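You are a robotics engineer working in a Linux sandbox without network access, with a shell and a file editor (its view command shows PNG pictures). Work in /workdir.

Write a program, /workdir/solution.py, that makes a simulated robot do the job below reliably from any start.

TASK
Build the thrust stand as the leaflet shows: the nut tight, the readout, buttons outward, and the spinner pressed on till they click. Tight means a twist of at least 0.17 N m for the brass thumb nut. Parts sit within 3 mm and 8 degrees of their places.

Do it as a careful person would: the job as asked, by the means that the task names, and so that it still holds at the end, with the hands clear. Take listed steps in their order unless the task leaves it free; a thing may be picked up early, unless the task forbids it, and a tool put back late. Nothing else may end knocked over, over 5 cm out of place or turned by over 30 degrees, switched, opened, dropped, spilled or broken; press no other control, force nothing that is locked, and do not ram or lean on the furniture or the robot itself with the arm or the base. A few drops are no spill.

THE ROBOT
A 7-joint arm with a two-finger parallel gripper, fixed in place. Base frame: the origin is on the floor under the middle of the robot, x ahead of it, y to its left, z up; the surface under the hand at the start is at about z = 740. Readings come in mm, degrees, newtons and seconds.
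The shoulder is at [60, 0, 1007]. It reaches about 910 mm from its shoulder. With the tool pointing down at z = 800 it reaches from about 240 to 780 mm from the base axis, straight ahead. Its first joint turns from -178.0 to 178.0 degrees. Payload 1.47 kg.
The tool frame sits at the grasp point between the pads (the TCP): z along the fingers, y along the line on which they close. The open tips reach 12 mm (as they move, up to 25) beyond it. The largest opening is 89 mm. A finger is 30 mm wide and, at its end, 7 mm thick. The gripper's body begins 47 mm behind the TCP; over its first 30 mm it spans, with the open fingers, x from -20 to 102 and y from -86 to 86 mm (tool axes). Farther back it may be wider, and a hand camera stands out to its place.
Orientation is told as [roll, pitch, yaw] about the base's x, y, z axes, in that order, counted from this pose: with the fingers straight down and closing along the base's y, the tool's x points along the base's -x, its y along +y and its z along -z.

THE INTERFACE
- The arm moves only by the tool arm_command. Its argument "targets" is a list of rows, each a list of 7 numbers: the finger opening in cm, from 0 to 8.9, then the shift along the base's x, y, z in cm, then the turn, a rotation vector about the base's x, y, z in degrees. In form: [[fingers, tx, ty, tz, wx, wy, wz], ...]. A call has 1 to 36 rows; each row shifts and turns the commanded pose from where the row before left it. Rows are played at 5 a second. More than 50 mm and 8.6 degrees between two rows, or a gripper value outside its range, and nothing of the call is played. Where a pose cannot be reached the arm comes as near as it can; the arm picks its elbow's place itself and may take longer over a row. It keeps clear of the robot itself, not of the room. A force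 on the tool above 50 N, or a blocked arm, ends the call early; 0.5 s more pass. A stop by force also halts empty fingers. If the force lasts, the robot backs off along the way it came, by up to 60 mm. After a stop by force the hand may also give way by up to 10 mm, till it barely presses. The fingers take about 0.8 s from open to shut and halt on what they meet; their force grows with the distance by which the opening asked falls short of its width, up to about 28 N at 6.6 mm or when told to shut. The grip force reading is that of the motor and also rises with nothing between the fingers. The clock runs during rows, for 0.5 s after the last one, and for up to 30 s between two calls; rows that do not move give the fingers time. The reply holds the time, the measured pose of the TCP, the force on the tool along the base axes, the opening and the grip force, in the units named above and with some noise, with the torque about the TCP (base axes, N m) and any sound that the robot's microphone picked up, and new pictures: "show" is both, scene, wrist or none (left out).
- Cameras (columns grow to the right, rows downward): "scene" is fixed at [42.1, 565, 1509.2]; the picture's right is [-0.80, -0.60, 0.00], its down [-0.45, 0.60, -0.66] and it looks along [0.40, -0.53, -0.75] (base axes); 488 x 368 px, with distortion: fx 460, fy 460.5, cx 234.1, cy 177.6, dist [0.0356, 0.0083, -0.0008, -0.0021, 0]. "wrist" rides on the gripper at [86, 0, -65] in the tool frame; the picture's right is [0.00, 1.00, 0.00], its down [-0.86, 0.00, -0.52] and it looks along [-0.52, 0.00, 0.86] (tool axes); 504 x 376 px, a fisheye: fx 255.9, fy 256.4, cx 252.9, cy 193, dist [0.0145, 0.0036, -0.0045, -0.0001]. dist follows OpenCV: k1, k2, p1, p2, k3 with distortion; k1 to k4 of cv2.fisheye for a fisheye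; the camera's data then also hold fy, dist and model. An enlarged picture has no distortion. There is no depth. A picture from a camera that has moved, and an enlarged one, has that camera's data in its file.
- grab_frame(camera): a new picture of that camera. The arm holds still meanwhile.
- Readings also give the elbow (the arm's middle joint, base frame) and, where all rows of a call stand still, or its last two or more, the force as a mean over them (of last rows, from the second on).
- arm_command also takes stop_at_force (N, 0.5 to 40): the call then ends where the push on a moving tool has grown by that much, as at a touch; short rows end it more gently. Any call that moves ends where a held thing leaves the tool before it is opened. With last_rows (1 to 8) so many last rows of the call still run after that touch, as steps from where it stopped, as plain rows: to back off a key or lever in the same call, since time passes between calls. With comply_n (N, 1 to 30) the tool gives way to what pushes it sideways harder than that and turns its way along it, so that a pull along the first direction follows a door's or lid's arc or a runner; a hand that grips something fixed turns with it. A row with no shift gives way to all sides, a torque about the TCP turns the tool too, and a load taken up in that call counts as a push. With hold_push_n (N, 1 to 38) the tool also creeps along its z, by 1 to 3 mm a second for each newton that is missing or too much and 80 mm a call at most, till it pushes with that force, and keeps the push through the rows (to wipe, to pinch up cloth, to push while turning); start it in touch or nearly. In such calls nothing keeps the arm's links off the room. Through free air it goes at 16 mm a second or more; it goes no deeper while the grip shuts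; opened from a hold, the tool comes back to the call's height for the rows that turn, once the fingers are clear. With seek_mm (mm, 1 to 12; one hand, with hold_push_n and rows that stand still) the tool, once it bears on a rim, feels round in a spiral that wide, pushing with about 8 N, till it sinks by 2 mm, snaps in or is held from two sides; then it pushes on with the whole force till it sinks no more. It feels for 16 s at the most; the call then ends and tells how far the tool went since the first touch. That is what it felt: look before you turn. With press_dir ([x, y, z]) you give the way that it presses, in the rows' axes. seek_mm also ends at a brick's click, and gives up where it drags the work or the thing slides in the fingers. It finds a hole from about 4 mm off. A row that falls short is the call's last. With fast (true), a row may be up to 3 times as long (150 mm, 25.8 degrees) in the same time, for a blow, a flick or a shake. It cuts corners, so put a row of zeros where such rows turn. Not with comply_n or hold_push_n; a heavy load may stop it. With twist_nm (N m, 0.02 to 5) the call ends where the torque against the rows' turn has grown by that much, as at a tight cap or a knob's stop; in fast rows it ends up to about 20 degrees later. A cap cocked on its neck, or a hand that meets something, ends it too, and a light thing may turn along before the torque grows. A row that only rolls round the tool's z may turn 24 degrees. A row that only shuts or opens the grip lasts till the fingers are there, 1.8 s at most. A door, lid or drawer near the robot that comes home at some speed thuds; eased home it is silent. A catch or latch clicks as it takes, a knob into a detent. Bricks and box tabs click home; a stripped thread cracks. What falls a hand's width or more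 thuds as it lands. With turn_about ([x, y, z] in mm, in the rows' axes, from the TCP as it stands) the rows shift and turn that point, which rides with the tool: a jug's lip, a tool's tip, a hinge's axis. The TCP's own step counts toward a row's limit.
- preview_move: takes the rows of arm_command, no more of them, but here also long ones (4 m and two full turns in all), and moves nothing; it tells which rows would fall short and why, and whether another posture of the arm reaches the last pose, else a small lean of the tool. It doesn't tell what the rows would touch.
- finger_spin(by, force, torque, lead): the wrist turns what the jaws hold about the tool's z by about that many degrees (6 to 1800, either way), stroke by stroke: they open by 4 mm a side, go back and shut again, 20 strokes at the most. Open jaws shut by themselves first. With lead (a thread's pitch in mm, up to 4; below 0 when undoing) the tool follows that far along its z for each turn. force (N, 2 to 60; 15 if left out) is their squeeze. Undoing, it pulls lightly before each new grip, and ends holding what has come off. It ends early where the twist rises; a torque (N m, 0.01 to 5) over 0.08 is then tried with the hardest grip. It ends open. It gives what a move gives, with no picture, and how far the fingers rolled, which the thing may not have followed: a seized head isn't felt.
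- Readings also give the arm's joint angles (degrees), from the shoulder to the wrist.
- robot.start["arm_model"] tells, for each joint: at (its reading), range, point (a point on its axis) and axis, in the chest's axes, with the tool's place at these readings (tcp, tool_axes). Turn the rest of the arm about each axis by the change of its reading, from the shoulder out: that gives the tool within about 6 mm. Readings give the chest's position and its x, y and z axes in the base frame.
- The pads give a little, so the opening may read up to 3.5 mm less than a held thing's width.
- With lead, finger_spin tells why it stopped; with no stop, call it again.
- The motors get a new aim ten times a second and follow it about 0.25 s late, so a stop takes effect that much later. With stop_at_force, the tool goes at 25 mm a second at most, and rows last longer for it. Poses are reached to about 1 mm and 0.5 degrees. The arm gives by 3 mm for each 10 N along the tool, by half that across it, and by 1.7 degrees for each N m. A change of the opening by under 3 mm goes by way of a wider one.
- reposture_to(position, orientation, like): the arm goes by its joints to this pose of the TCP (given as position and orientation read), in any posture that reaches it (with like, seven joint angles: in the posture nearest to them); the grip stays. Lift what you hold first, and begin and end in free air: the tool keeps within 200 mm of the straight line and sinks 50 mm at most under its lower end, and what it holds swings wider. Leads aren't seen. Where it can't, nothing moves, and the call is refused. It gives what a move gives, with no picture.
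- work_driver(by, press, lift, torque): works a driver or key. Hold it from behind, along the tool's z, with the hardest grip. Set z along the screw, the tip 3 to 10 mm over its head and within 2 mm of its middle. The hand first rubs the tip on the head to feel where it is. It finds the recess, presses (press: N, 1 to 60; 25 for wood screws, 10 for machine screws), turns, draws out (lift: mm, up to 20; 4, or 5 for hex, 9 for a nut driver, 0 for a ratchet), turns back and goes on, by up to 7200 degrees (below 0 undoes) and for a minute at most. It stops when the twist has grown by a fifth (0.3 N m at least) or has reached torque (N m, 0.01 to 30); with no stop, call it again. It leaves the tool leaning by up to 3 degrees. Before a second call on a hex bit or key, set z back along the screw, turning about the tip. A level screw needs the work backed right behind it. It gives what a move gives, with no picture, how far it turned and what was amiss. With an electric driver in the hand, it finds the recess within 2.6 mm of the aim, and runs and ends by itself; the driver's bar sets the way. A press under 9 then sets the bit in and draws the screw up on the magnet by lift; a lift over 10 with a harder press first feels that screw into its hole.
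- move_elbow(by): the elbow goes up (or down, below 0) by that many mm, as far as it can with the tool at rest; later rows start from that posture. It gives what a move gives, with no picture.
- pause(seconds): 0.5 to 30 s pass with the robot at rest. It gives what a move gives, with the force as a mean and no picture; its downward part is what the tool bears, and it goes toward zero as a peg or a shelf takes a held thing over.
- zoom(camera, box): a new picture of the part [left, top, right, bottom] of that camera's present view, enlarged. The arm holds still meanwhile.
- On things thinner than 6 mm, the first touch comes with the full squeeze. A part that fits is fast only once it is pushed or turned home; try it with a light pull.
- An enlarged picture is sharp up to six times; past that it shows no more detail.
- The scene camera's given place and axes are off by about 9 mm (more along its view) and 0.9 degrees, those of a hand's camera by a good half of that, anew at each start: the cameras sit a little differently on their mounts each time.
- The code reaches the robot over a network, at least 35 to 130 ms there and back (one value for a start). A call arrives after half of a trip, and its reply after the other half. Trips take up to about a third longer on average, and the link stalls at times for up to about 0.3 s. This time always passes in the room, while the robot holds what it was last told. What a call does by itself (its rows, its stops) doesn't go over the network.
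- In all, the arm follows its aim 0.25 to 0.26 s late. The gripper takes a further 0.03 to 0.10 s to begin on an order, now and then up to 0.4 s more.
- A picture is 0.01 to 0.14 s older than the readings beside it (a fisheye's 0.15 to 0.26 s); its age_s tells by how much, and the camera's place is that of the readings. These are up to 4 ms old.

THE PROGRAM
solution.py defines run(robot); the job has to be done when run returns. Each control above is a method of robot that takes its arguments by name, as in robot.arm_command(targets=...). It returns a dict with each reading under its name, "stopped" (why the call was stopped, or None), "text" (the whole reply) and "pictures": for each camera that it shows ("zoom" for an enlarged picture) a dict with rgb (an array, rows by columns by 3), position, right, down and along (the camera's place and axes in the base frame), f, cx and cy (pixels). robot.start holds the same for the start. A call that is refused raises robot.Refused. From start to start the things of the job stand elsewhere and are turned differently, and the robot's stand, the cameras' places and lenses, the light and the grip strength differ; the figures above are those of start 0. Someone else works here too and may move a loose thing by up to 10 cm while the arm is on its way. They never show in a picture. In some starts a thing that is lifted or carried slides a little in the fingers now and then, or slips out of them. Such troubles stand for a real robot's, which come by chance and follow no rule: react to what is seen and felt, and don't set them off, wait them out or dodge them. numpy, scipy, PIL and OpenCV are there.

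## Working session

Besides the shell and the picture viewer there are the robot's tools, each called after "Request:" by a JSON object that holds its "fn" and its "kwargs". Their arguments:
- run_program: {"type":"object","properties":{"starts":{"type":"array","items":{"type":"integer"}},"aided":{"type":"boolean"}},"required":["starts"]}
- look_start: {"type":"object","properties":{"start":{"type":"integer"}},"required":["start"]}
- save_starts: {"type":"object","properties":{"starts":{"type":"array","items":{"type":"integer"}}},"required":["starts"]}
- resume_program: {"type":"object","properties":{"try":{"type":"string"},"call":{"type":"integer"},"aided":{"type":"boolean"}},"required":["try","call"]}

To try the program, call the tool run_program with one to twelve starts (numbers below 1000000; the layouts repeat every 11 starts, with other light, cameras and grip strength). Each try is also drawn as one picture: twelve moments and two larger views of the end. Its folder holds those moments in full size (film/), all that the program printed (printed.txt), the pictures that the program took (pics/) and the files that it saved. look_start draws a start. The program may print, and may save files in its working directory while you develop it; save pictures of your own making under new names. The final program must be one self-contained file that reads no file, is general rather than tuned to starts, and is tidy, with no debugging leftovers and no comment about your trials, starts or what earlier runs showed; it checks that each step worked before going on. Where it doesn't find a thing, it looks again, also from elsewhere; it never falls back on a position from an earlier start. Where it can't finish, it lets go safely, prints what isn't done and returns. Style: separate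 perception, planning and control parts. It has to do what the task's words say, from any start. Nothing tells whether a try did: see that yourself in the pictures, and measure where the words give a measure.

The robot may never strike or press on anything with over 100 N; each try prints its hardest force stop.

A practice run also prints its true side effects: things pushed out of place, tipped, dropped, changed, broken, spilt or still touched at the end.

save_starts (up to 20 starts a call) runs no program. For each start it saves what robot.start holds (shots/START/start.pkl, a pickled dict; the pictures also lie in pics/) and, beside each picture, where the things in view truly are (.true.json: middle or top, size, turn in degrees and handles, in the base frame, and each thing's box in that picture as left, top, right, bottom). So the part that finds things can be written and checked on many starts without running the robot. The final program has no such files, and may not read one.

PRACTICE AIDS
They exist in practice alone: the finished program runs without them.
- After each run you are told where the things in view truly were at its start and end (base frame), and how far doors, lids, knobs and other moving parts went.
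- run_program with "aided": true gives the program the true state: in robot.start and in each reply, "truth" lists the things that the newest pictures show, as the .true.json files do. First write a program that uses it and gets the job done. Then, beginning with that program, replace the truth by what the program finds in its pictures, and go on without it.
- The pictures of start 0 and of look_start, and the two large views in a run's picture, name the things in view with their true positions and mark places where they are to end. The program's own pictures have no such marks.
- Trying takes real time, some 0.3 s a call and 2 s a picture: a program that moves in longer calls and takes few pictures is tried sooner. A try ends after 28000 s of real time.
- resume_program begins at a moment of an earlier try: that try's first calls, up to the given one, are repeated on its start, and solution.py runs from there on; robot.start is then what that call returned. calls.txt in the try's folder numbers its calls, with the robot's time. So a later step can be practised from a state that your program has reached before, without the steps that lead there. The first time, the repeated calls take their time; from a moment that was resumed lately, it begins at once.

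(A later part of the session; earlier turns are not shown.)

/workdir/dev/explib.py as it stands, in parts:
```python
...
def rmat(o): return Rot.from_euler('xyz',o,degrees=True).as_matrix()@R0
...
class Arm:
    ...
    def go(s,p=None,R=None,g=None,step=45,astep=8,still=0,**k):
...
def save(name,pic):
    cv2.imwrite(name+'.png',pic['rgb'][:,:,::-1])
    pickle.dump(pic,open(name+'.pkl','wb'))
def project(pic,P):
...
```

Request:
{"fn": "run_program", "kwargs": {"starts": [0]}}

```text
start 0: the program ran to its end; ended at 5 s after 19 calls; force stops 0; side effects: none; picture: runs/003_start0/film.png
truly, at the start (base frame, mm): thrust stand base middle [450.0, 139.0, 778.0], turned -89.0 degrees; load cell middle [329.0, 239.0, 761.0], turned -110.0 degrees; motor post middle [348.0, 49.0, 783.0], turned 127.0 degrees; test motor middle [356.0, 126.0, 776.0], turned -88.0 degrees; green test propeller middle [542.0, -40.0, 757.0], turned -74.0 degrees; brass thumb nut middle [347.0, 376.0, 755.0], turned -140.0 degrees; spinner cap middle [480.0, -99.0, 760.0], turned 123.0 degrees; readout module middle [568.0, 170.0, 758.0], turned -97.0 degrees; grey work board middle [480.0, 139.0, 749.0], turned -89.0 degrees; thrust stand leaflet middle [763.0, 102.0, 873.0], turned -93.0 degrees
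truly, at the end (base frame, mm): thrust stand base middle [450.0, 139.0, 778.0], turned -89.0 degrees; load cell middle [329.0, 239.0, 761.0], turned -110.0 degrees; motor post middle [348.0, 49.0, 783.0], turned 127.0 degrees; test motor middle [356.0, 126.0, 776.0], turned -88.0 degrees; green test propeller middle [542.0, -40.0, 757.0], turned -74.0 degrees; brass thumb nut middle [347.0, 376.0, 755.0], turned -140.0 degrees; spinner cap middle [480.0, -99.0, 760.0], turned 123.0 degrees; readout module middle [568.0, 170.0, 758.0], turned -97.0 degrees; thrust stand leaflet middle [763.0, 102.0, 873.0], turned -93.0 degrees; grey work board middle [480.0, 139.0, 749.0], turned -89.0 degrees
t: 1.6
position: [598.8, 100.1, 998.0]
orientation: [0.0, -24.6, 0.2]
wrist_force: [-0.3, -0.4, 0.5]
torque: [-0.02, 0.05, 0.0]
gripper_width: 88.9
grasp_force: 0.0
joint angles: [18.4, -1.6, -6.6, 122.5, -8.5, 35.2, -162.6]
elbow: [106.2, 7.6, 1299.4]
joints allow a turn about the tool's z of: [330.0, -10.0]
chest position: [0.1, -0.3, 1006.9]
chest axes: [[1.0, 0.0, -0.0001], [0.0, 1.0, 0.0], [0.0001, 0.0, 1.0]]
1.23 times; it has an f, cx and cy of its own
{'position': array([ 494.1,   98.9, 1019.7]), 'right': array([-5.e-04,  1.e+00,  6.e-04]), 'down': array([ 5.612e-01, -2.000e-04,  8.277e-01]), 'along': array([ 8.277e-01,  8.000e-04, -5.612e-01]), 'f': 315.1, 'cx': 258.3, 'cy': 361.1, 'age_s': 0.222} (504, 504, 3)
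2.62 times; it has an f, cx and cy of its own
{'position': array([454.1,  99.6, 983.6]), 'right': array([-0.002 ,  1.    ,  0.0014]), 'down': array([ 2.385e-01, -9.000e-04,  9.711e-01]), 'along': array([ 0.9711,  0.0022, -0.2385]), 'f': 671.5, 'cx': -333.6, 'cy': -49.8, 'age_s': 0.195} (504, 504, 3)
```

```bash
cd /workdir; ls runs/003_start0 runs/003_start0/*/; cat runs/003_start0/calls.txt; cd runs/003_start0; python3 -c "
import cv2,numpy as np
a=cv2.imread('leaf.png');b=cv2.imread('leaf2.png');c=cv2.imread('z0.png')
a=np.vstack([a,np.zeros((128,504,3),np.uint8)]);b=np.vstack([b,np.zeros((128,504,3),np.uint8)])
cv2.imwrite('/tmp/a.png',np.hstack([a,b,c])[::-1,::-1])
"
```

```text
runs/003_start0:
calls.txt
film
film.png
leaf.pkl
leaf.png
leaf2.pkl
leaf2.png
pics
printed.txt
solution.py
z0.pkl
z0.png
z1.pkl
z1.png
z10.pkl
z10.png
z11.pkl
z11.png
z12.pkl
z12.png
z13.pkl
z13.png
z14.pkl
z14.png
z15.pkl
z15.png
z16.pkl
z16.png
z2.pkl
z2.png
z3.pkl
z3.png
z4.pkl
z4.png
z5.pkl
z5.png
z6.pkl
z6.png
z7.pkl
z7.png
z8.pkl
z8.png
z9.pkl
z9.png

runs/003_start0/film/:
00_0s.png
01_0s.png
02_0s.png
03_5s.png
04_5s.png
05_5s.png
06_5s.png
07_5s.png
08_5s.png
09_5s.png
10_5s.png
11_5s.png

runs/003_start0/pics/:
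000_scene.json
000_scene.png
000_wrist.json
000_wrist.png
001_wrist.json
001_wrist.png
002_zoom.json
002_zoom.png
003_wrist.json
003_wrist.png
004_zoom.json
004_zoom.png
005_zoom.json
005_zoom.png
006_zoom.json
006_zoom.png
007_zoom.json
007_zoom.png
008_zoom.json
008_zoom.png
009_zoom.json
009_zoom.png
010_zoom.json
010_zoom.png
011_zoom.json
011_zoom.png
012_zoom.json
012_zoom.png
013_zoom.json
013_zoom.png
014_zoom.json
014_zoom.png
015_zoom.json
015_zoom.png
016_zoom.json
016_zoom.png
017_zoom.json
017_zoom.png
019_zoom.json
019_zoom.png
020_zoom.json
020_zoom.png
1 1.6 s arm_command
2 1.7 s zoom
3 3.1 s arm_command
4 3.2 s zoom
5 3.4 s zoom
6 3.5 s zoom
7 3.6 s zoom
8 3.8 s zoom
9 4.0 s zoom
10 4.1 s zoom
11 4.3 s zoom
12 4.4 s zoom
13 4.6 s zoom
14 4.7 s zoom
15 4.8 s zoom
16 5.0 s zoom
17 5.1 s zoom
18 5.3 s zoom
19 5.4 s zoom
```

View /tmp/a.png

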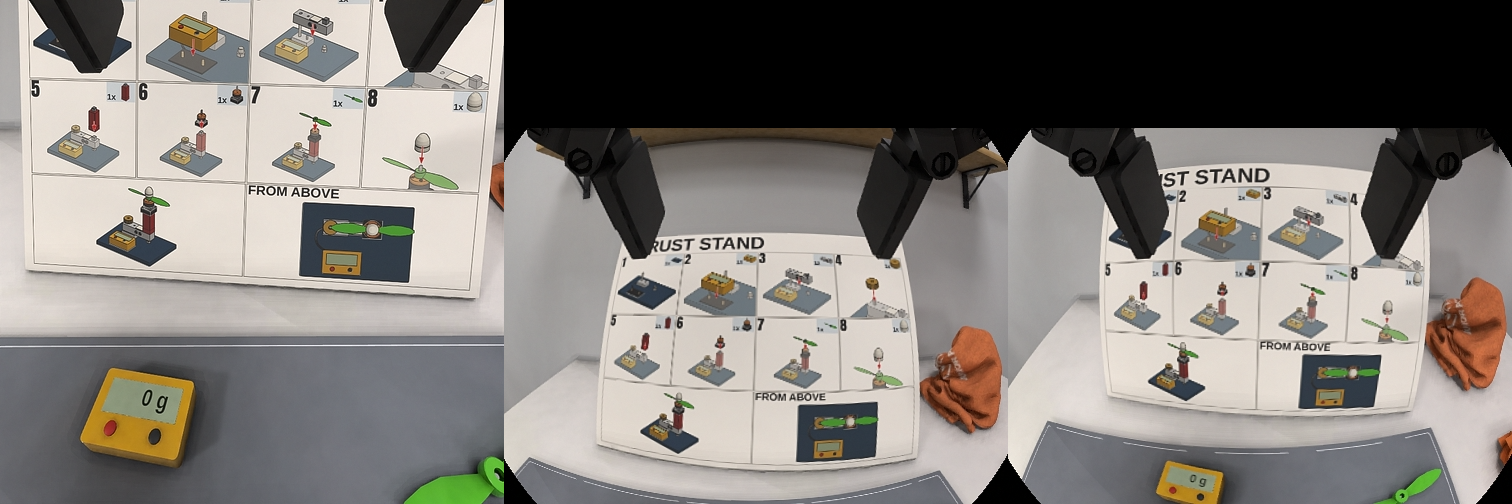

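```bash
cd /workdir/runs/003_start0; python3 -c "
import cv2,numpy as np,pickle
cols=[]
n=1
for x in range(4):
    col=[]
    for y in range(4):
        p=pickle.load(open(f'z{n}.pkl','rb')); print(n,p['f'],p['cx'],p['cy'],p['rgb'].shape)
        col.append(cv2.imread(f'z{n}.png')); n+=1
    cols.append(np.vstack(col))
cv2.imwrite('/tmp/a.png',np.hstack(cols)[::-1,::-1])
"
```

```text
1 1043.4 598.9 695.7 (504, 504, 3)
2 1134.0 605.5 426.5 (504, 504, 3)
3 1145.7 606.5 130.4 (504, 504, 3)
4 1063.3 600.2 -144.3 (504, 504, 3)
5 1160.2 214.9 720.9 (504, 504, 3)
6 1238.7 215.2 430.8 (504, 504, 3)
7 1249.5 215.2 127.5 (504, 504, 3)
8 1177.9 215.2 -165.2 (504, 504, 3)
9 993.9 -147.6 682.3 (504, 504, 3)
10 1088.6 -158.9 423.1 (504, 504, 3)
11 1102.9 -161.6 132.4 (504, 504, 3)
12 1015.0 -150.2 -133.2 (504, 504, 3)
13 649.0 -324.4 585.1 (504, 504, 3)
14 754.6 -370.4 394.7 (504, 504, 3)
15 769.6 -378.1 151.7 (504, 504, 3)
16 671.5 -333.6 -49.8 (504, 504, 3)
```

View /tmp/a.png

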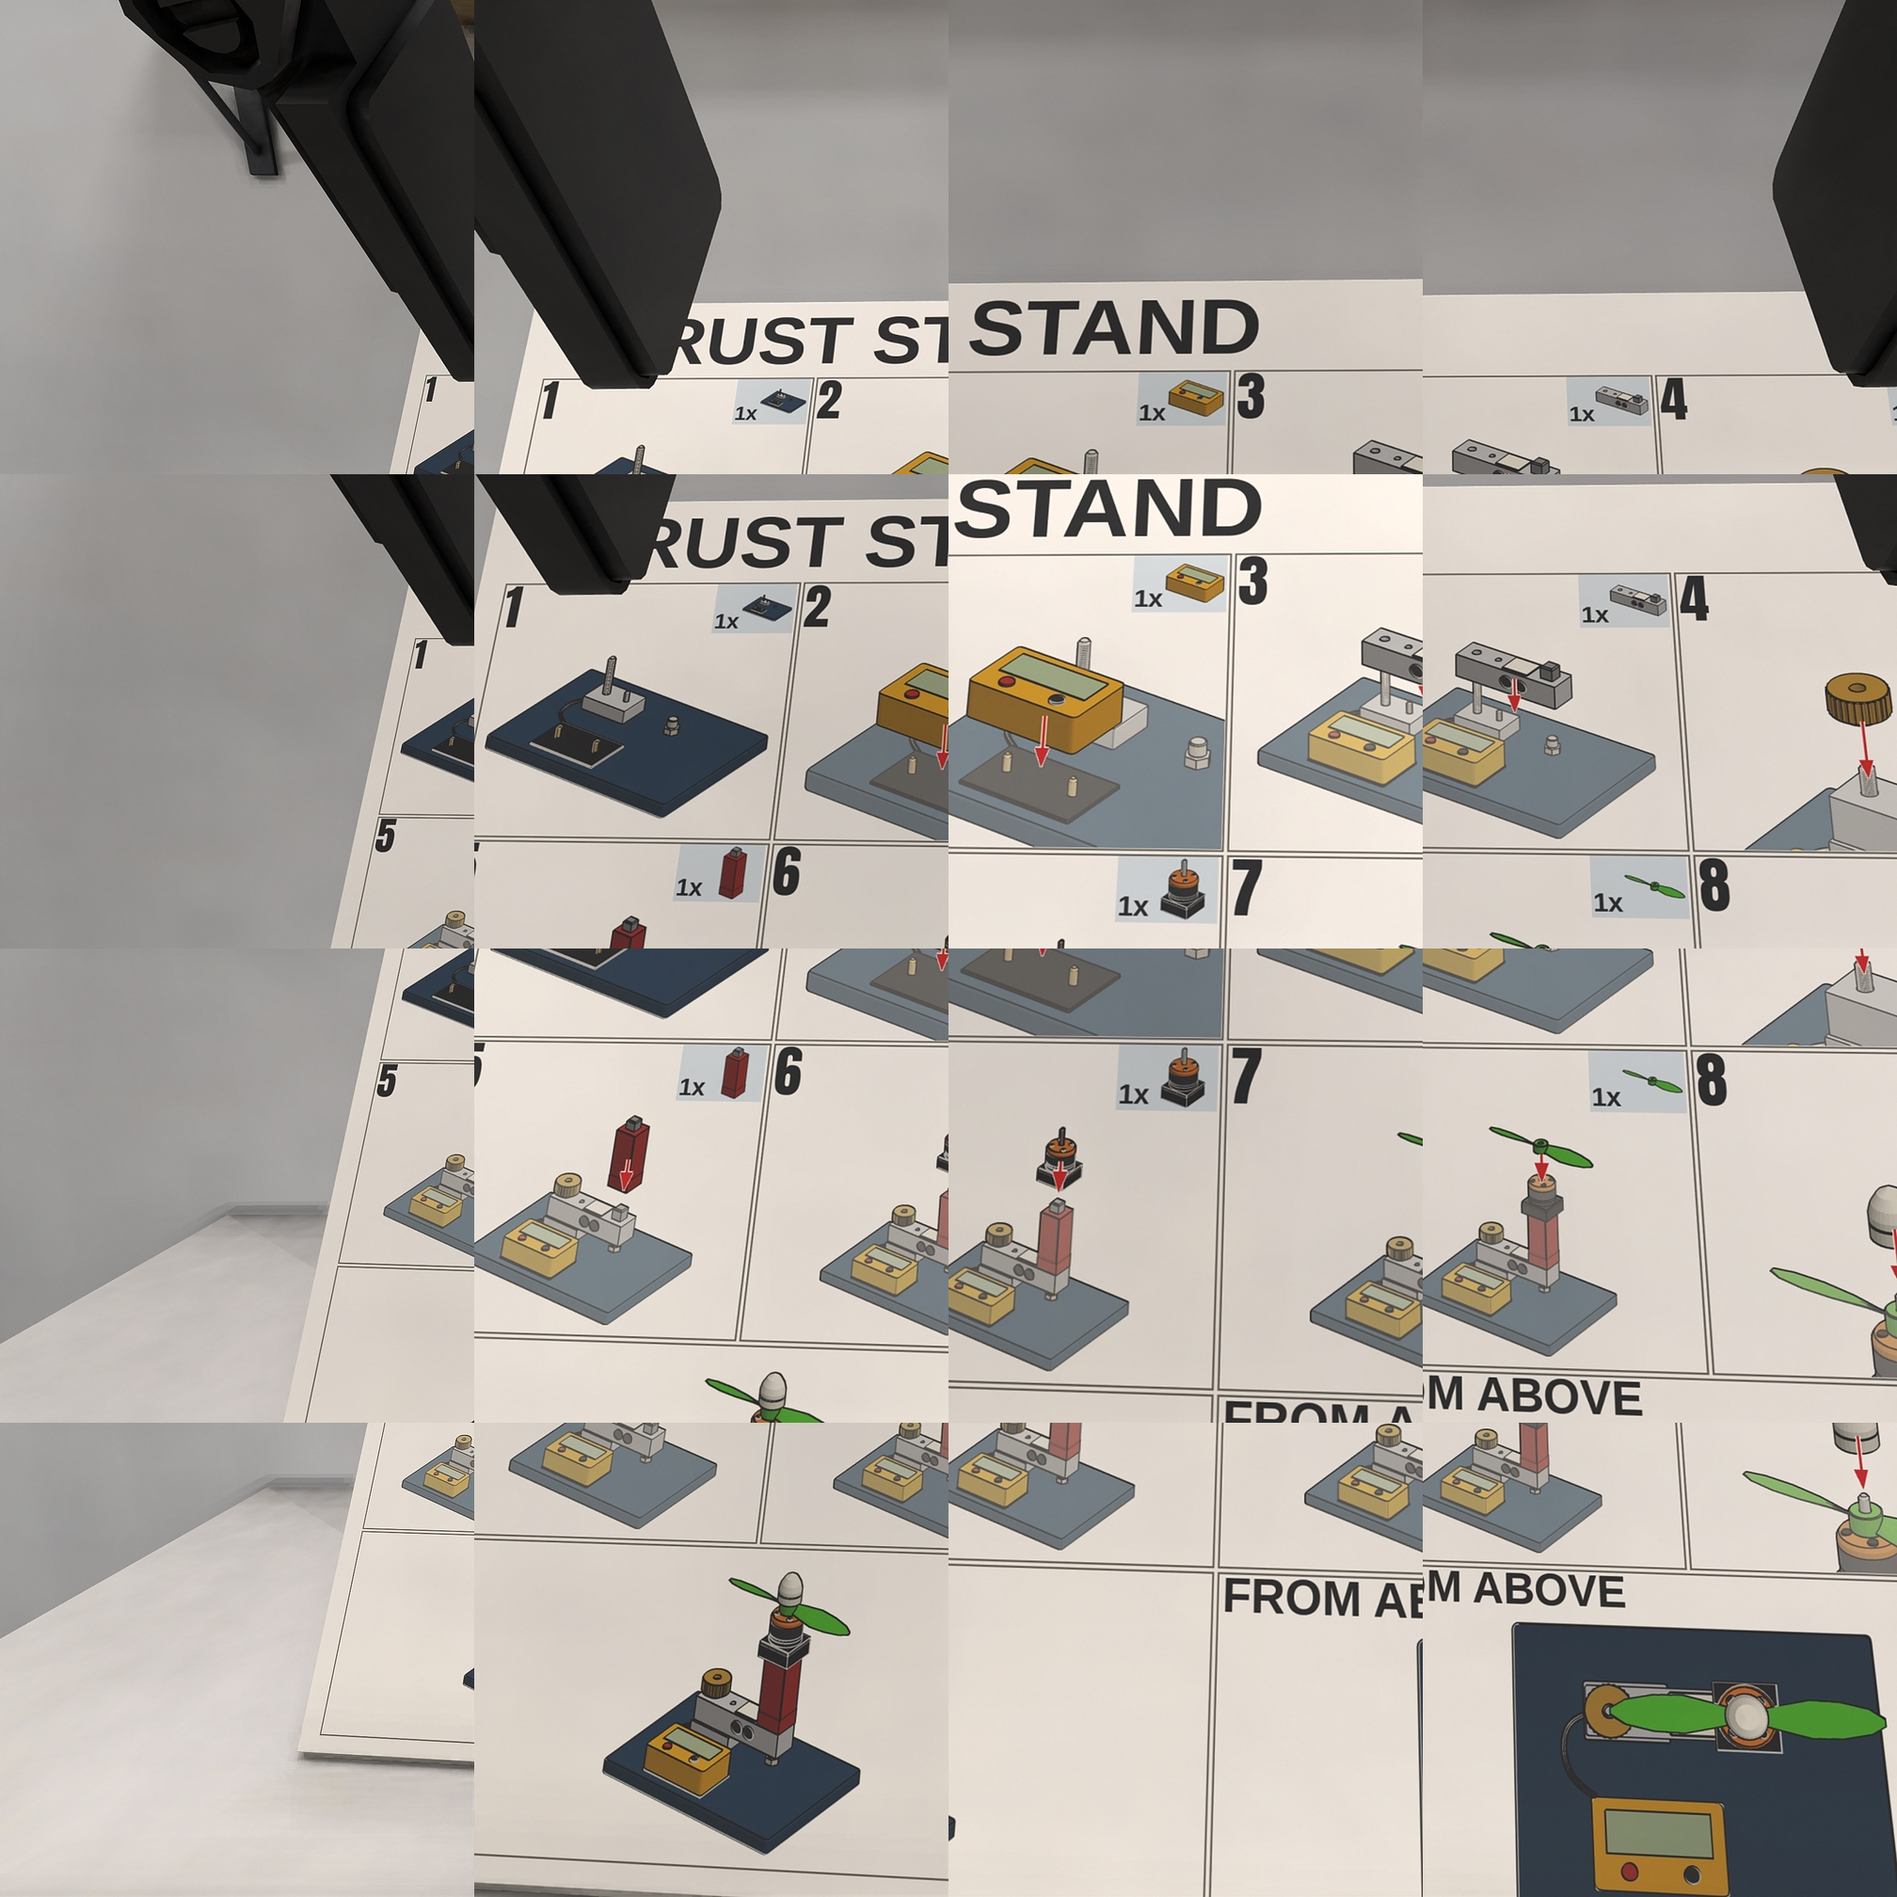

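```bash
cd /workdir && cat >> dev/explib.py <<'EOF'
CAM=np.array([86.,0,-65]); ALONG=np.array([-0.5175,0,0.8557])
def look_pose(target,dist,R):
    c=np.array(target)-R@ALONG*dist
    return c-R@CAM
def zoom_at(robot,pic,P,half):
    u=project(pic,P)[0]
    z=robot.zoom(camera='wrist',box=[int(u[0]-half),int(u[1]-half),int(u[0]+half),int(u[1]+half)])
    return z['pictures']['zoom']
EOF
cat dev/explib.py > solution.py; cat >> solution.py <<'EOF'
def run(robot):
    a=Arm(robot)
    tr={t['name']:t for c in robot.start['truth'].values() for t in (c['things'] if isinstance(c,dict) else c)} if isinstance(robot.start['truth'],dict) and 'things' not in robot.start['truth'] else {t['name']:t for t in (robot.start['truth']['things'] if isinstance(robot.start['truth'],dict) else robot.start['truth'])}
    print(robot.start['truth'])
    a.go([470,140,950],rmat([0,0,90]))
    for yaw in [90,0,180]:
      for name,t in tr.items():
        if name.split()[-1] in('board','leaflet','t-shirt'): continue
        c=np.array(t['centre']); R=rmat([0,0,yaw])
        p=look_pose(c,170,R)
        r=a.go(p,R,show='wrist',still=2); pic=r['pictures']['wrist']
        print(name,yaw,r['position'],r['orientation'],r['joint angles'])
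        nm=name.split()[-1]
        save(f'{nm}_{yaw}_w',pic)
        half=max(t['size'])*0.6/170*256
        save(f'{nm}_{yaw}_z',zoom_at(robot,pic,c,max(half,30)))
        if nm=='base':
            for i,o in enumerate([[-30,30,-15],[25,25,0],[25,-25,-10]]):
                save(f'{nm}{i}_{yaw}_z',zoom_at(robot,pic,c+o,55))
EOF
```

```text
(no output)
```

Request:
{"fn": "run_program", "kwargs": {"starts": [0], "aided": true}}

```text
start 0: the program crashed; ended at 5 s after 3 calls; force stops 0; side effects: none; picture: runs/004_start0/film.png
truly, at the start (base frame, mm): thrust stand base middle [450.0, 139.0, 778.0], turned -89.0 degrees; load cell middle [329.0, 239.0, 761.0], turned -110.0 degrees; motor post middle [348.0, 49.0, 783.0], turned 127.0 degrees; test motor middle [356.0, 126.0, 776.0], turned -88.0 degrees; green test propeller middle [542.0, -40.0, 757.0], turned -74.0 degrees; brass thumb nut middle [347.0, 376.0, 755.0], turned -140.0 degrees; spinner cap middle [480.0, -99.0, 760.0], turned 123.0 degrees; readout module middle [568.0, 170.0, 758.0], turned -97.0 degrees; grey work board middle [480.0, 139.0, 749.0], turned -89.0 degrees; thrust stand leaflet middle [763.0, 102.0, 873.0], turned -93.0 degrees
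truly, at the end (base frame, mm): thrust stand base middle [450.0, 139.0, 778.0], turned -89.0 degrees; load cell middle [329.0, 239.0, 761.0], turned -110.0 degrees; motor post middle [348.0, 49.0, 783.0], turned 127.0 degrees; test motor middle [356.0, 126.0, 776.0], turned -88.0 degrees; green test propeller middle [542.0, -40.0, 757.0], turned -74.0 degrees; brass thumb nut middle [347.0, 376.0, 755.0], turned -140.0 degrees; spinner cap middle [480.0, -99.0, 760.0], turned 123.0 degrees; readout module middle [568.0, 170.0, 758.0], turned -97.0 degrees; grey work board middle [480.0, 139.0, 749.0], turned -89.0 degrees; thrust stand leaflet middle [763.0, 102.0, 873.0], turned -93.0 degrees
[{'name': 'thrust stand base', 'centre': [450.0, 139.0, 778.0], 'size': [170.0, 120.0, 61.0], 'yaw': -89.0, 'tilt': 0, 'foot_top_z': [748.0, 809.0]}, {'name': 'load cell', 'centre': [329.0, 239.0, 761.0], 'size': [86.0, 22.0, 31.0], 'yaw': -110.0, 'tilt': 14, 'foot_top_z': [740.0, 783.0]}, {'name': 'motor post', 'centre': [348.0, 49.0, 783.0], 'size': [22.0, 22.0, 70.0], 'yaw': 127.0, 'tilt': 0, 'foot_top_z': [748.0, 818.0]}, {'name': 'test motor', 'centre': [356.0, 126.0, 776.0], 'size': [30.0, 30.0, 56.0], 'yaw': -88.0, 'tilt': 0, 'foot_top_z': [748.0, 804.0]}, {'name': 'green test propeller', 'centre': [542.0, -40.0, 757.0], 'size': [127.0, 17.0, 10.0], 'yaw': -74.0, 'tilt': 0, 'foot_top_z': [752.0, 762.0]}, {'name': 'brass thumb nut', 'centre': [347.0, 376.0, 755.0], 'size': [24.0, 24.0, 15.0], 'yaw': -140.0, 'tilt': 0, 'foot_top_z': [748.0, 763.0]}, {'name': 'spinner cap', 'centre': [480.0, -99.0, 760.0], 'size': [20.0, 20.0, 25.0], 'yaw': 123.0, 'tilt': 0, 'foot_top_z': [748.0, 773.0]}, {'name': 'readout module', 'centre': [568.0, 170.0, 758.0], 'size': [60.0, 38.0, 20.0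], 'yaw': -97.0, 'tilt': 0, 'foot_top_z': [748.0, 768.0]}, {'name': 'grey work board', 'centre': [480.0, 139.0, 749.0], 'size': [520.0, 280.0, 18.0], 'yaw': -89.0, 'tilt': 0, 'foot_top_z': [740.0, 758.0]}, {'name': 'thrust stand leaflet', 'centre': [763.0, 102.0, 873.0], 'size': [420.0, 193.0, 265.0], 'yaw': -93.0, 'tilt': 0, 'foot_top_z': [740.0, 1005.0]}]
thrust stand base 90 [462.5, 156.2, 940.1] [0.4, 0.3, 72.6] [145.1, -109.5, -48.1, 119.0, -88.4, 135.8, -175.2]
Traceback (most recent call last):
  File "solution.py", line 65, in run
    save(f'{nm}_{yaw}_z',zoom_at(robot,pic,c,max(half,30)))
                         ~~~~~~~^^^^^^^^^^^^^^^^^^^^^^^^^^
  File "solution.py", line 48, in zoom_at
    z=robot.zoom(camera='wrist',box=[int(u[0]-half),int(u[1]-half),int(u[0]+half),int(u[1]+half)])
Refused: -26 is not a number from 0 to 376
```

```bash
cd /workdir && python3 - <<'EOF'
s=open('dev/explib.py').read()
s=s.replace("""box=[int(u[0]-half),int(u[1]-half),int(u[0]+half),int(u[1]+half)])""","""box=[int(max(0,u[0]-half)),int(max(0,u[1]-half)),int(min(504,u[0]+half)),int(min(376,u[1]+half))])""")
open('dev/explib.py','w').write(s)
EOF
cat dev/explib.py > solution.py; cat >> solution.py <<'EOF'
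def run(robot):
    a=Arm(robot)
    tr={t['name']:t for t in robot.start['truth']}
    a.go([470,140,950],rmat([0,0,-20]))
    for yaw in [-20,-90,-180,-270]:
      a.go([470,140,950],rmat([0,0,yaw]))
      for name,t in tr.items():
        if name.split()[-1] in('board','leaflet','t-shirt'): continue
        c=np.array(t['centre']); R=rmat([0,0,yaw])
        p=look_pose(c,200,R)
        r=a.go(p,R,show='wrist',still=2); pic=r['pictures']['wrist']
        print(name,yaw,p,r['position'],r['orientation'],r['joint angles'])
        nm=name.split()[-1]
        save(f'{nm}_{yaw}_w',pic)
        half=max(t['size'])*0.6/200*256
        save(f'{nm}_{yaw}_z',zoom_at(robot,pic,c,max(half,30)))
        if nm=='base':
            for i,o in enumerate([[-30,30,-15],[25,25,0],[25,-25,-10]]):
                save(f'{nm}{i}_{yaw}_z',zoom_at(robot,pic,c+o,45))
EOF
```

```text
(no output)
```

Request:
{"fn": "run_program", "kwargs": {"starts": [0], "aided": true}}

```text
start 0: the program ran to its end; ended at 89 s after 81 calls; force stops 0; side effects: none; picture: runs/005_start0/film.png
truly, at the start (base frame, mm): thrust stand base middle [450.0, 139.0, 778.0], turned -89.0 degrees; load cell middle [329.0, 239.0, 761.0], turned -110.0 degrees; motor post middle [348.0, 49.0, 783.0], turned 127.0 degrees; test motor middle [356.0, 126.0, 776.0], turned -88.0 degrees; green test propeller middle [542.0, -40.0, 757.0], turned -74.0 degrees; brass thumb nut middle [347.0, 376.0, 755.0], turned -140.0 degrees; spinner cap middle [480.0, -99.0, 760.0], turned 123.0 degrees; readout module middle [568.0, 170.0, 758.0], turned -97.0 degrees; grey work board middle [480.0, 139.0, 749.0], turned -89.0 degrees; thrust stand leaflet middle [763.0, 102.0, 873.0], turned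 -93.0 degrees
truly, at the end (base frame, mm): thrust stand base middle [450.0, 139.0, 778.0], turned -89.0 degrees; load cell middle [329.0, 239.0, 761.0], turned -110.0 degrees; motor post middle [348.0, 49.0, 783.0], turned 127.0 degrees; test motor middle [356.0, 126.0, 776.0], turned -88.0 degrees; green test propeller middle [542.0, -40.0, 757.0], turned -74.0 degrees; brass thumb nut middle [347.0, 376.0, 755.0], turned -140.0 degrees; spinner cap middle [480.0, -99.0, 760.0], turned 123.0 degrees; readout module middle [568.0, 170.0, 758.0], turned -97.0 degrees; grey work board middle [480.0, 139.0, 749.0], turned -89.0 degrees; thrust stand leaflet middle [763.0, 102.0, 873.0], turned -93.0 degrees
] [24.6, 11.4, -28.1, 122.8, 7.2, 47.3, -97.8]
brass thumb nut -90 [347.   393.5  861.14] [347.1, 395.6, 858.9] [0.1, -0.1, -90.1] [58.8, 11.6, -4.9, 121.7, 1.2, 46.8, -36.7]
spinner cap -90 [480.   -81.5  866.14] [483.4, -85.7, 865.1] [0.1, -0.1, -90.1] [24.2, 1.4, -35.6, 133.8, 1.1, 44.9, -102.1]
readout module -90 [568.   187.5  864.14] [569.8, 184.9, 866.2] [0.1, -0.1, -90.1] [41.5, 21.6, -23.7, 108.2, 10.6, 52.3, -77.2]
thrust stand base -180 [467.5  139.   884.14] [468.5, 135.3, 882.0] [-0.1, 0.0, -179.8] [47.8, -1.0, -29.4, 132.9, -0.6, 47.9, 18.5]
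load cell -180 [346.5  239.   867.14] [349.0, 236.2, 868.6] [-0.1, 0.0, -179.8] [60.3, -10.6, -21.1, 145.3, -5.4, 44.7, 43.1]
motor post -180 [365.5   49.   889.14] [367.9, 47.3, 887.5] [0.0, 0.0, 179.9] [43.0, -30.0, -34.1, 154.4, -20.6, 52.9, 25.4]
test motor -180 [373.5  126.   882.14] [374.3, 123.9, 881.9] [0.0, 0.1, 179.9] [52.1, -21.5, -30.5, 150.5, -14.3, 49.0, 32.9]
green test propeller -180 [559.5  -40.   863.14] [557.4, -41.6, 866.4] [0.0, 0.1, 179.9] [38.1, 17.5, -45.3, 118.5, 16.1, 50.1, -16.3]
brass thumb nut -180 [364.5  376.   861.14] [365.5, 373.9, 857.2] [0.0, 0.1, 179.9] [76.6, 11.9, -26.6, 123.0, 7.2, 46.5, 45.6]
spinner cap -180 [497.5  -99.   866.14] [498.2, -100.1, 870.5] [0.0, 0.1, 179.9] [45.7, 7.0, -59.3, 129.6, 8.3, 47.0, -19.0]
readout module -180 [585.5  170.   864.14] [587.9, 167.8, 867.4] [0.0, 0.0, 179.9] [55.9, 29.1, -44.2, 104.3, 24.0, 56.3, 1.8]
thrust stand base -270 [450.   121.5  884.14] [451.4, 118.2, 885.4] [0.0, 0.0, 90.0] [83.2, -12.2, -65.3, 136.7, -14.6, 49.4, 118.0]
load cell -270 [329.   221.5  867.14] [329.4, 218.7, 871.8] [0.0, 0.0, 90.0] [83.5, -21.4, -44.6, 149.4, -20.2, 48.0, 144.7]
motor post -270 [348.    31.5  889.14] [351.6, 27.9, 891.3] [0.0, -0.1, 90.0] [57.7, -45.9, -50.4, 155.4, -38.1, 63.7, 126.7]
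test motor -270 [356.   108.5  882.14] [355.8, 105.4, 883.1] [0.0, 0.0, 90.0] [69.3, -35.7, -49.2, 153.3, -32.0, 56.3, 135.2]
green test propeller -270 [542.   -57.5  863.14] [547.0, -62.9, 863.7] [0.0, -0.1, 90.0] [109.3, -28.4, -111.2, 119.2, -32.9, 54.6, 106.1]
brass thumb nut -270 [347.   358.5  861.14] [353.3, 354.8, 862.5] [0.0, 0.0, 90.0] [163.3, -17.3, -110.7, 127.1, -21.7, 48.7, 156.4]
spinner cap -270 [ 480.   -116.5   866.14] [485.7, -118.8, 868.1] [0.0, -0.1, 90.0] [82.1, -35.2, -91.7, 128.6, -42.5, 58.4, 105.6]
readout module -270 [568.   152.5  864.14] [571.7, 150.4, 865.8] [0.0, 0.0, 90.0] [139.0, -39.6, -111.9, 108.0, -41.8, 62.3, 134.1]
```

```bash
cd /workdir/runs/005_start0; cat printed.txt; cat calls.txt | head -30; python3 -c "
import cv2,numpy as np
def mont(names,out):
    rows=[]
    for n in names:
        rows.append(np.hstack([cv2.resize(cv2.imread(f'{n}_{y}_z.png'),(504,504)) for y in [-20,-90,-180,-270]]))
    cv2.imwrite(out,np.vstack(rows))
mont(['base','base0','base1','base2'],'/tmp/a.png')
mont(['cell','post','motor','module'],'/tmp/b.png')
mont(['propeller','nut','cap'],'/tmp/c.png')
"
```

```text
thrust stand base -20 [433.55537914 144.98535251 884.14      ] [436.4, 145.5, 880.7] [-0.1, 0.3, -19.9] [22.6, -5.4, -1.4, 138.2, -0.1, 47.5, -138.9]
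load cell -20 [312.55537914 244.98535251 867.14      ] [314.9, 242.4, 868.4] [-0.1, 0.0, -19.9] [32.5, -14.3, 11.1, 149.2, 3.8, 44.9, -119.5]
motor post -20 [331.55537914  54.98535251 889.14      ] [332.2, 53.3, 889.1] [-0.1, 0.1, -20.0] [19.5, -34.0, -8.6, 160.5, -6.0, 53.4, -144.1]
test motor -20 [339.55537914 131.98535251 882.14      ] [341.9, 129.1, 883.4] [-0.1, 0.1, -19.9] [26.3, -24.9, -1.7, 155.6, -1.0, 49.4, -134.7]
green test propeller -20 [525.55537914 -34.01464749 863.14      ] [527.1, -37.7, 862.3] [-0.1, 0.0, -19.9] [14.2, 8.3, -19.2, 125.9, 3.7, 46.4, -167.3]
brass thumb nut -20 [330.55537914 381.98535251 861.14      ] [333.7, 380.3, 861.2] [-0.1, 0.1, -19.9] [43.0, 8.1, 11.5, 126.0, -2.2, 46.2, -104.2]
spinner cap -20 [463.55537914 -93.01464749 866.14      ] [462.8, -93.6, 866.2] [-0.1, 0.1, -19.9] [11.6, -2.3, -24.6, 137.3, -1.5, 44.8, -172.0]
readout module -20 [551.55537914 175.98535251 864.14      ] [552.0, 175.1, 863.0] [-0.1, 0.1, -19.9] [30.1, 17.2, -11.2, 113.4, 4.3, 49.9, -143.5]
thrust stand base -90 [450.   156.5  884.14] [449.5, 156.4, 884.5] [0.2, -0.1, -90.2] [33.9, -3.2, -11.8, 135.0, -1.1, 48.0, -67.0]
load cell -90 [329.   256.5  867.14] [329.6, 258.3, 866.6] [0.1, -0.1, -90.1] [42.8, -9.6, 1.0, 145.4, 0.0, 44.2, -46.1]
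motor post -90 [348.    66.5  889.14] [344.3, 67.3, 888.3] [0.1, 0.0, -90.1] [30.8, -31.2, -17.7, 158.1, -11.5, 52.4, -67.3]
test motor -90 [356.   143.5  882.14] [351.8, 141.6, 884.4] [0.1, -0.1, -90.1] [37.3, -22.4, -11.4, 153.1, -5.9, 48.9, -59.4]
green test propeller -90 [542.   -22.5  863.14] [542.4, -22.5, 863.2] [0.1, -0.1, -90.1] [24.6, 11.4, -28.1, 122.8, 7.2, 47.3, -97.8]
brass thumb nut -90 [347.   393.5  861.14] [347.1, 395.6, 858.9] [0.1, -0.1, -90.1] [58.8, 11.6, -4.9, 121.7, 1.2, 46.8, -36.7]
spinner cap -90 [480.   -81.5  866.14] [483.4, -85.7, 865.1] [0.1, -0.1, -90.1] [24.2, 1.4, -35.6, 133.8, 1.1, 44.9, -102.1]
readout module -90 [568.   187.5  864.14] [569.8, 184.9, 866.2] [0.1, -0.1, -90.1] [41.5, 21.6, -23.7, 108.2, 10.6, 52.3, -77.2]
thrust stand base -180 [467.5  139.   884.14] [468.5, 135.3, 882.0] [-0.1, 0.0, -179.8] [47.8, -1.0, -29.4, 132.9, -0.6, 47.9, 18.5]
load cell -180 [346.5  239.   867.14] [349.0, 236.2, 868.6] [-0.1, 0.0, -179.8] [60.3, -10.6, -21.1, 145.3, -5.4, 44.7, 43.1]
motor post -180 [365.5   49.   889.14] [367.9, 47.3, 887.5] [0.0, 0.0, 179.9] [43.0, -30.0, -34.1, 154.4, -20.6, 52.9, 25.4]
test motor -180 [373.5  126.   882.14] [374.3, 123.9, 881.9] [0.0, 0.1, 179.9] [52.1, -21.5, -30.5, 150.5, -14.3, 49.0, 32.9]
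green test propeller -180 [559.5  -40.   863.14] [557.4, -41.6, 866.4] [0.0, 0.1, 179.9] [38.1, 17.5, -45.3, 118.5, 16.1, 50.1, -16.3]
brass thumb nut -180 [364.5  376.   861.14] [365.5, 373.9, 857.2] [0.0, 0.1, 179.9] [76.6, 11.9, -26.6, 123.0, 7.2, 46.5, 45.6]
spinner cap -180 [497.5  -99.   866.14] [498.2, -100.1, 870.5] [0.0, 0.1, 179.9] [45.7, 7.0, -59.3, 129.6, 8.3, 47.0, -19.0]
readout module -180 [585.5  170.   864.14] [587.9, 167.8, 867.4] [0.0, 0.0, 179.9] [55.9, 29.1, -44.2, 104.3, 24.0, 56.3, 1.8]
thrust stand base -270 [450.   121.5  884.14] [451.4, 118.2, 885.4] [0.0, 0.0, 90.0] [83.2, -12.2, -65.3, 136.7, -14.6, 49.4, 118.0]
load cell -270 [329.   221.5  867.14] [329.4, 218.7, 871.8] [0.0, 0.0, 90.0] [83.5, -21.4, -44.6, 149.4, -20.2, 48.0, 144.7]
motor post -270 [348.    31.5  889.14] [351.6, 27.9, 891.3] [0.0, -0.1, 90.0] [57.7, -45.9, -50.4, 155.4, -38.1, 63.7, 126.7]
test motor -270 [356.   108.5  882.14] [355.8, 105.4, 883.1] [0.0, 0.0, 90.0] [69.3, -35.7, -49.2, 153.3, -32.0, 56.3, 135.2]
green test propeller -270 [542.   -57.5  863.14] [547.0, -62.9, 863.7] [0.0, -0.1, 90.0] [109.3, -28.4, -111.2, 119.2, -32.9, 54.6, 106.1]
brass thumb nut -270 [347.   358.5  861.14] [353.3, 354.8, 862.5] [0.0, 0.0, 90.0] [163.3, -17.3, -110.7, 127.1, -21.7, 48.7, 156.4]
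spinner cap -270 [ 480.   -116.5   866.14] [485.7, -118.8, 868.1] [0.0, -0.1, 90.0] [82.1, -35.2, -91.7, 128.6, -42.5, 58.4, 105.6]
readout module -270 [568.   152.5  864.14] [571.7, 150.4, 865.8] [0.0, 0.0, 90.0] [139.0, -39.6, -111.9, 108.0, -41.8, 62.3, 134.1]
1 1.4 s arm_command
2 2.2 s arm_command
3 3.6 s arm_command
4 3.7 s zoom
5 3.9 s zoom
6 4.0 s zoom
7 4.1 s zoom
8 5.9 s arm_command
9 6.1 s zoom
10 8.1 s arm_command
11 8.2 s zoom
12 9.7 s arm_command
13 9.8 s zoom
14 12.1 s arm_command
15 12.2 s zoom
16 15.4 s arm_command
17 15.6 s zoom
18 18.8 s arm_command
19 18.9 s zoom
20 21.4 s arm_command
21 21.5 s zoom
22 23.9 s arm_command
23 25.3 s arm_command
24 25.5 s zoom
25 25.8 s zoom
26 25.9 s zoom
27 26.1 s zoom
28 27.9 s arm_command
29 28.0 s zoom
30 30.0 s arm_command
```

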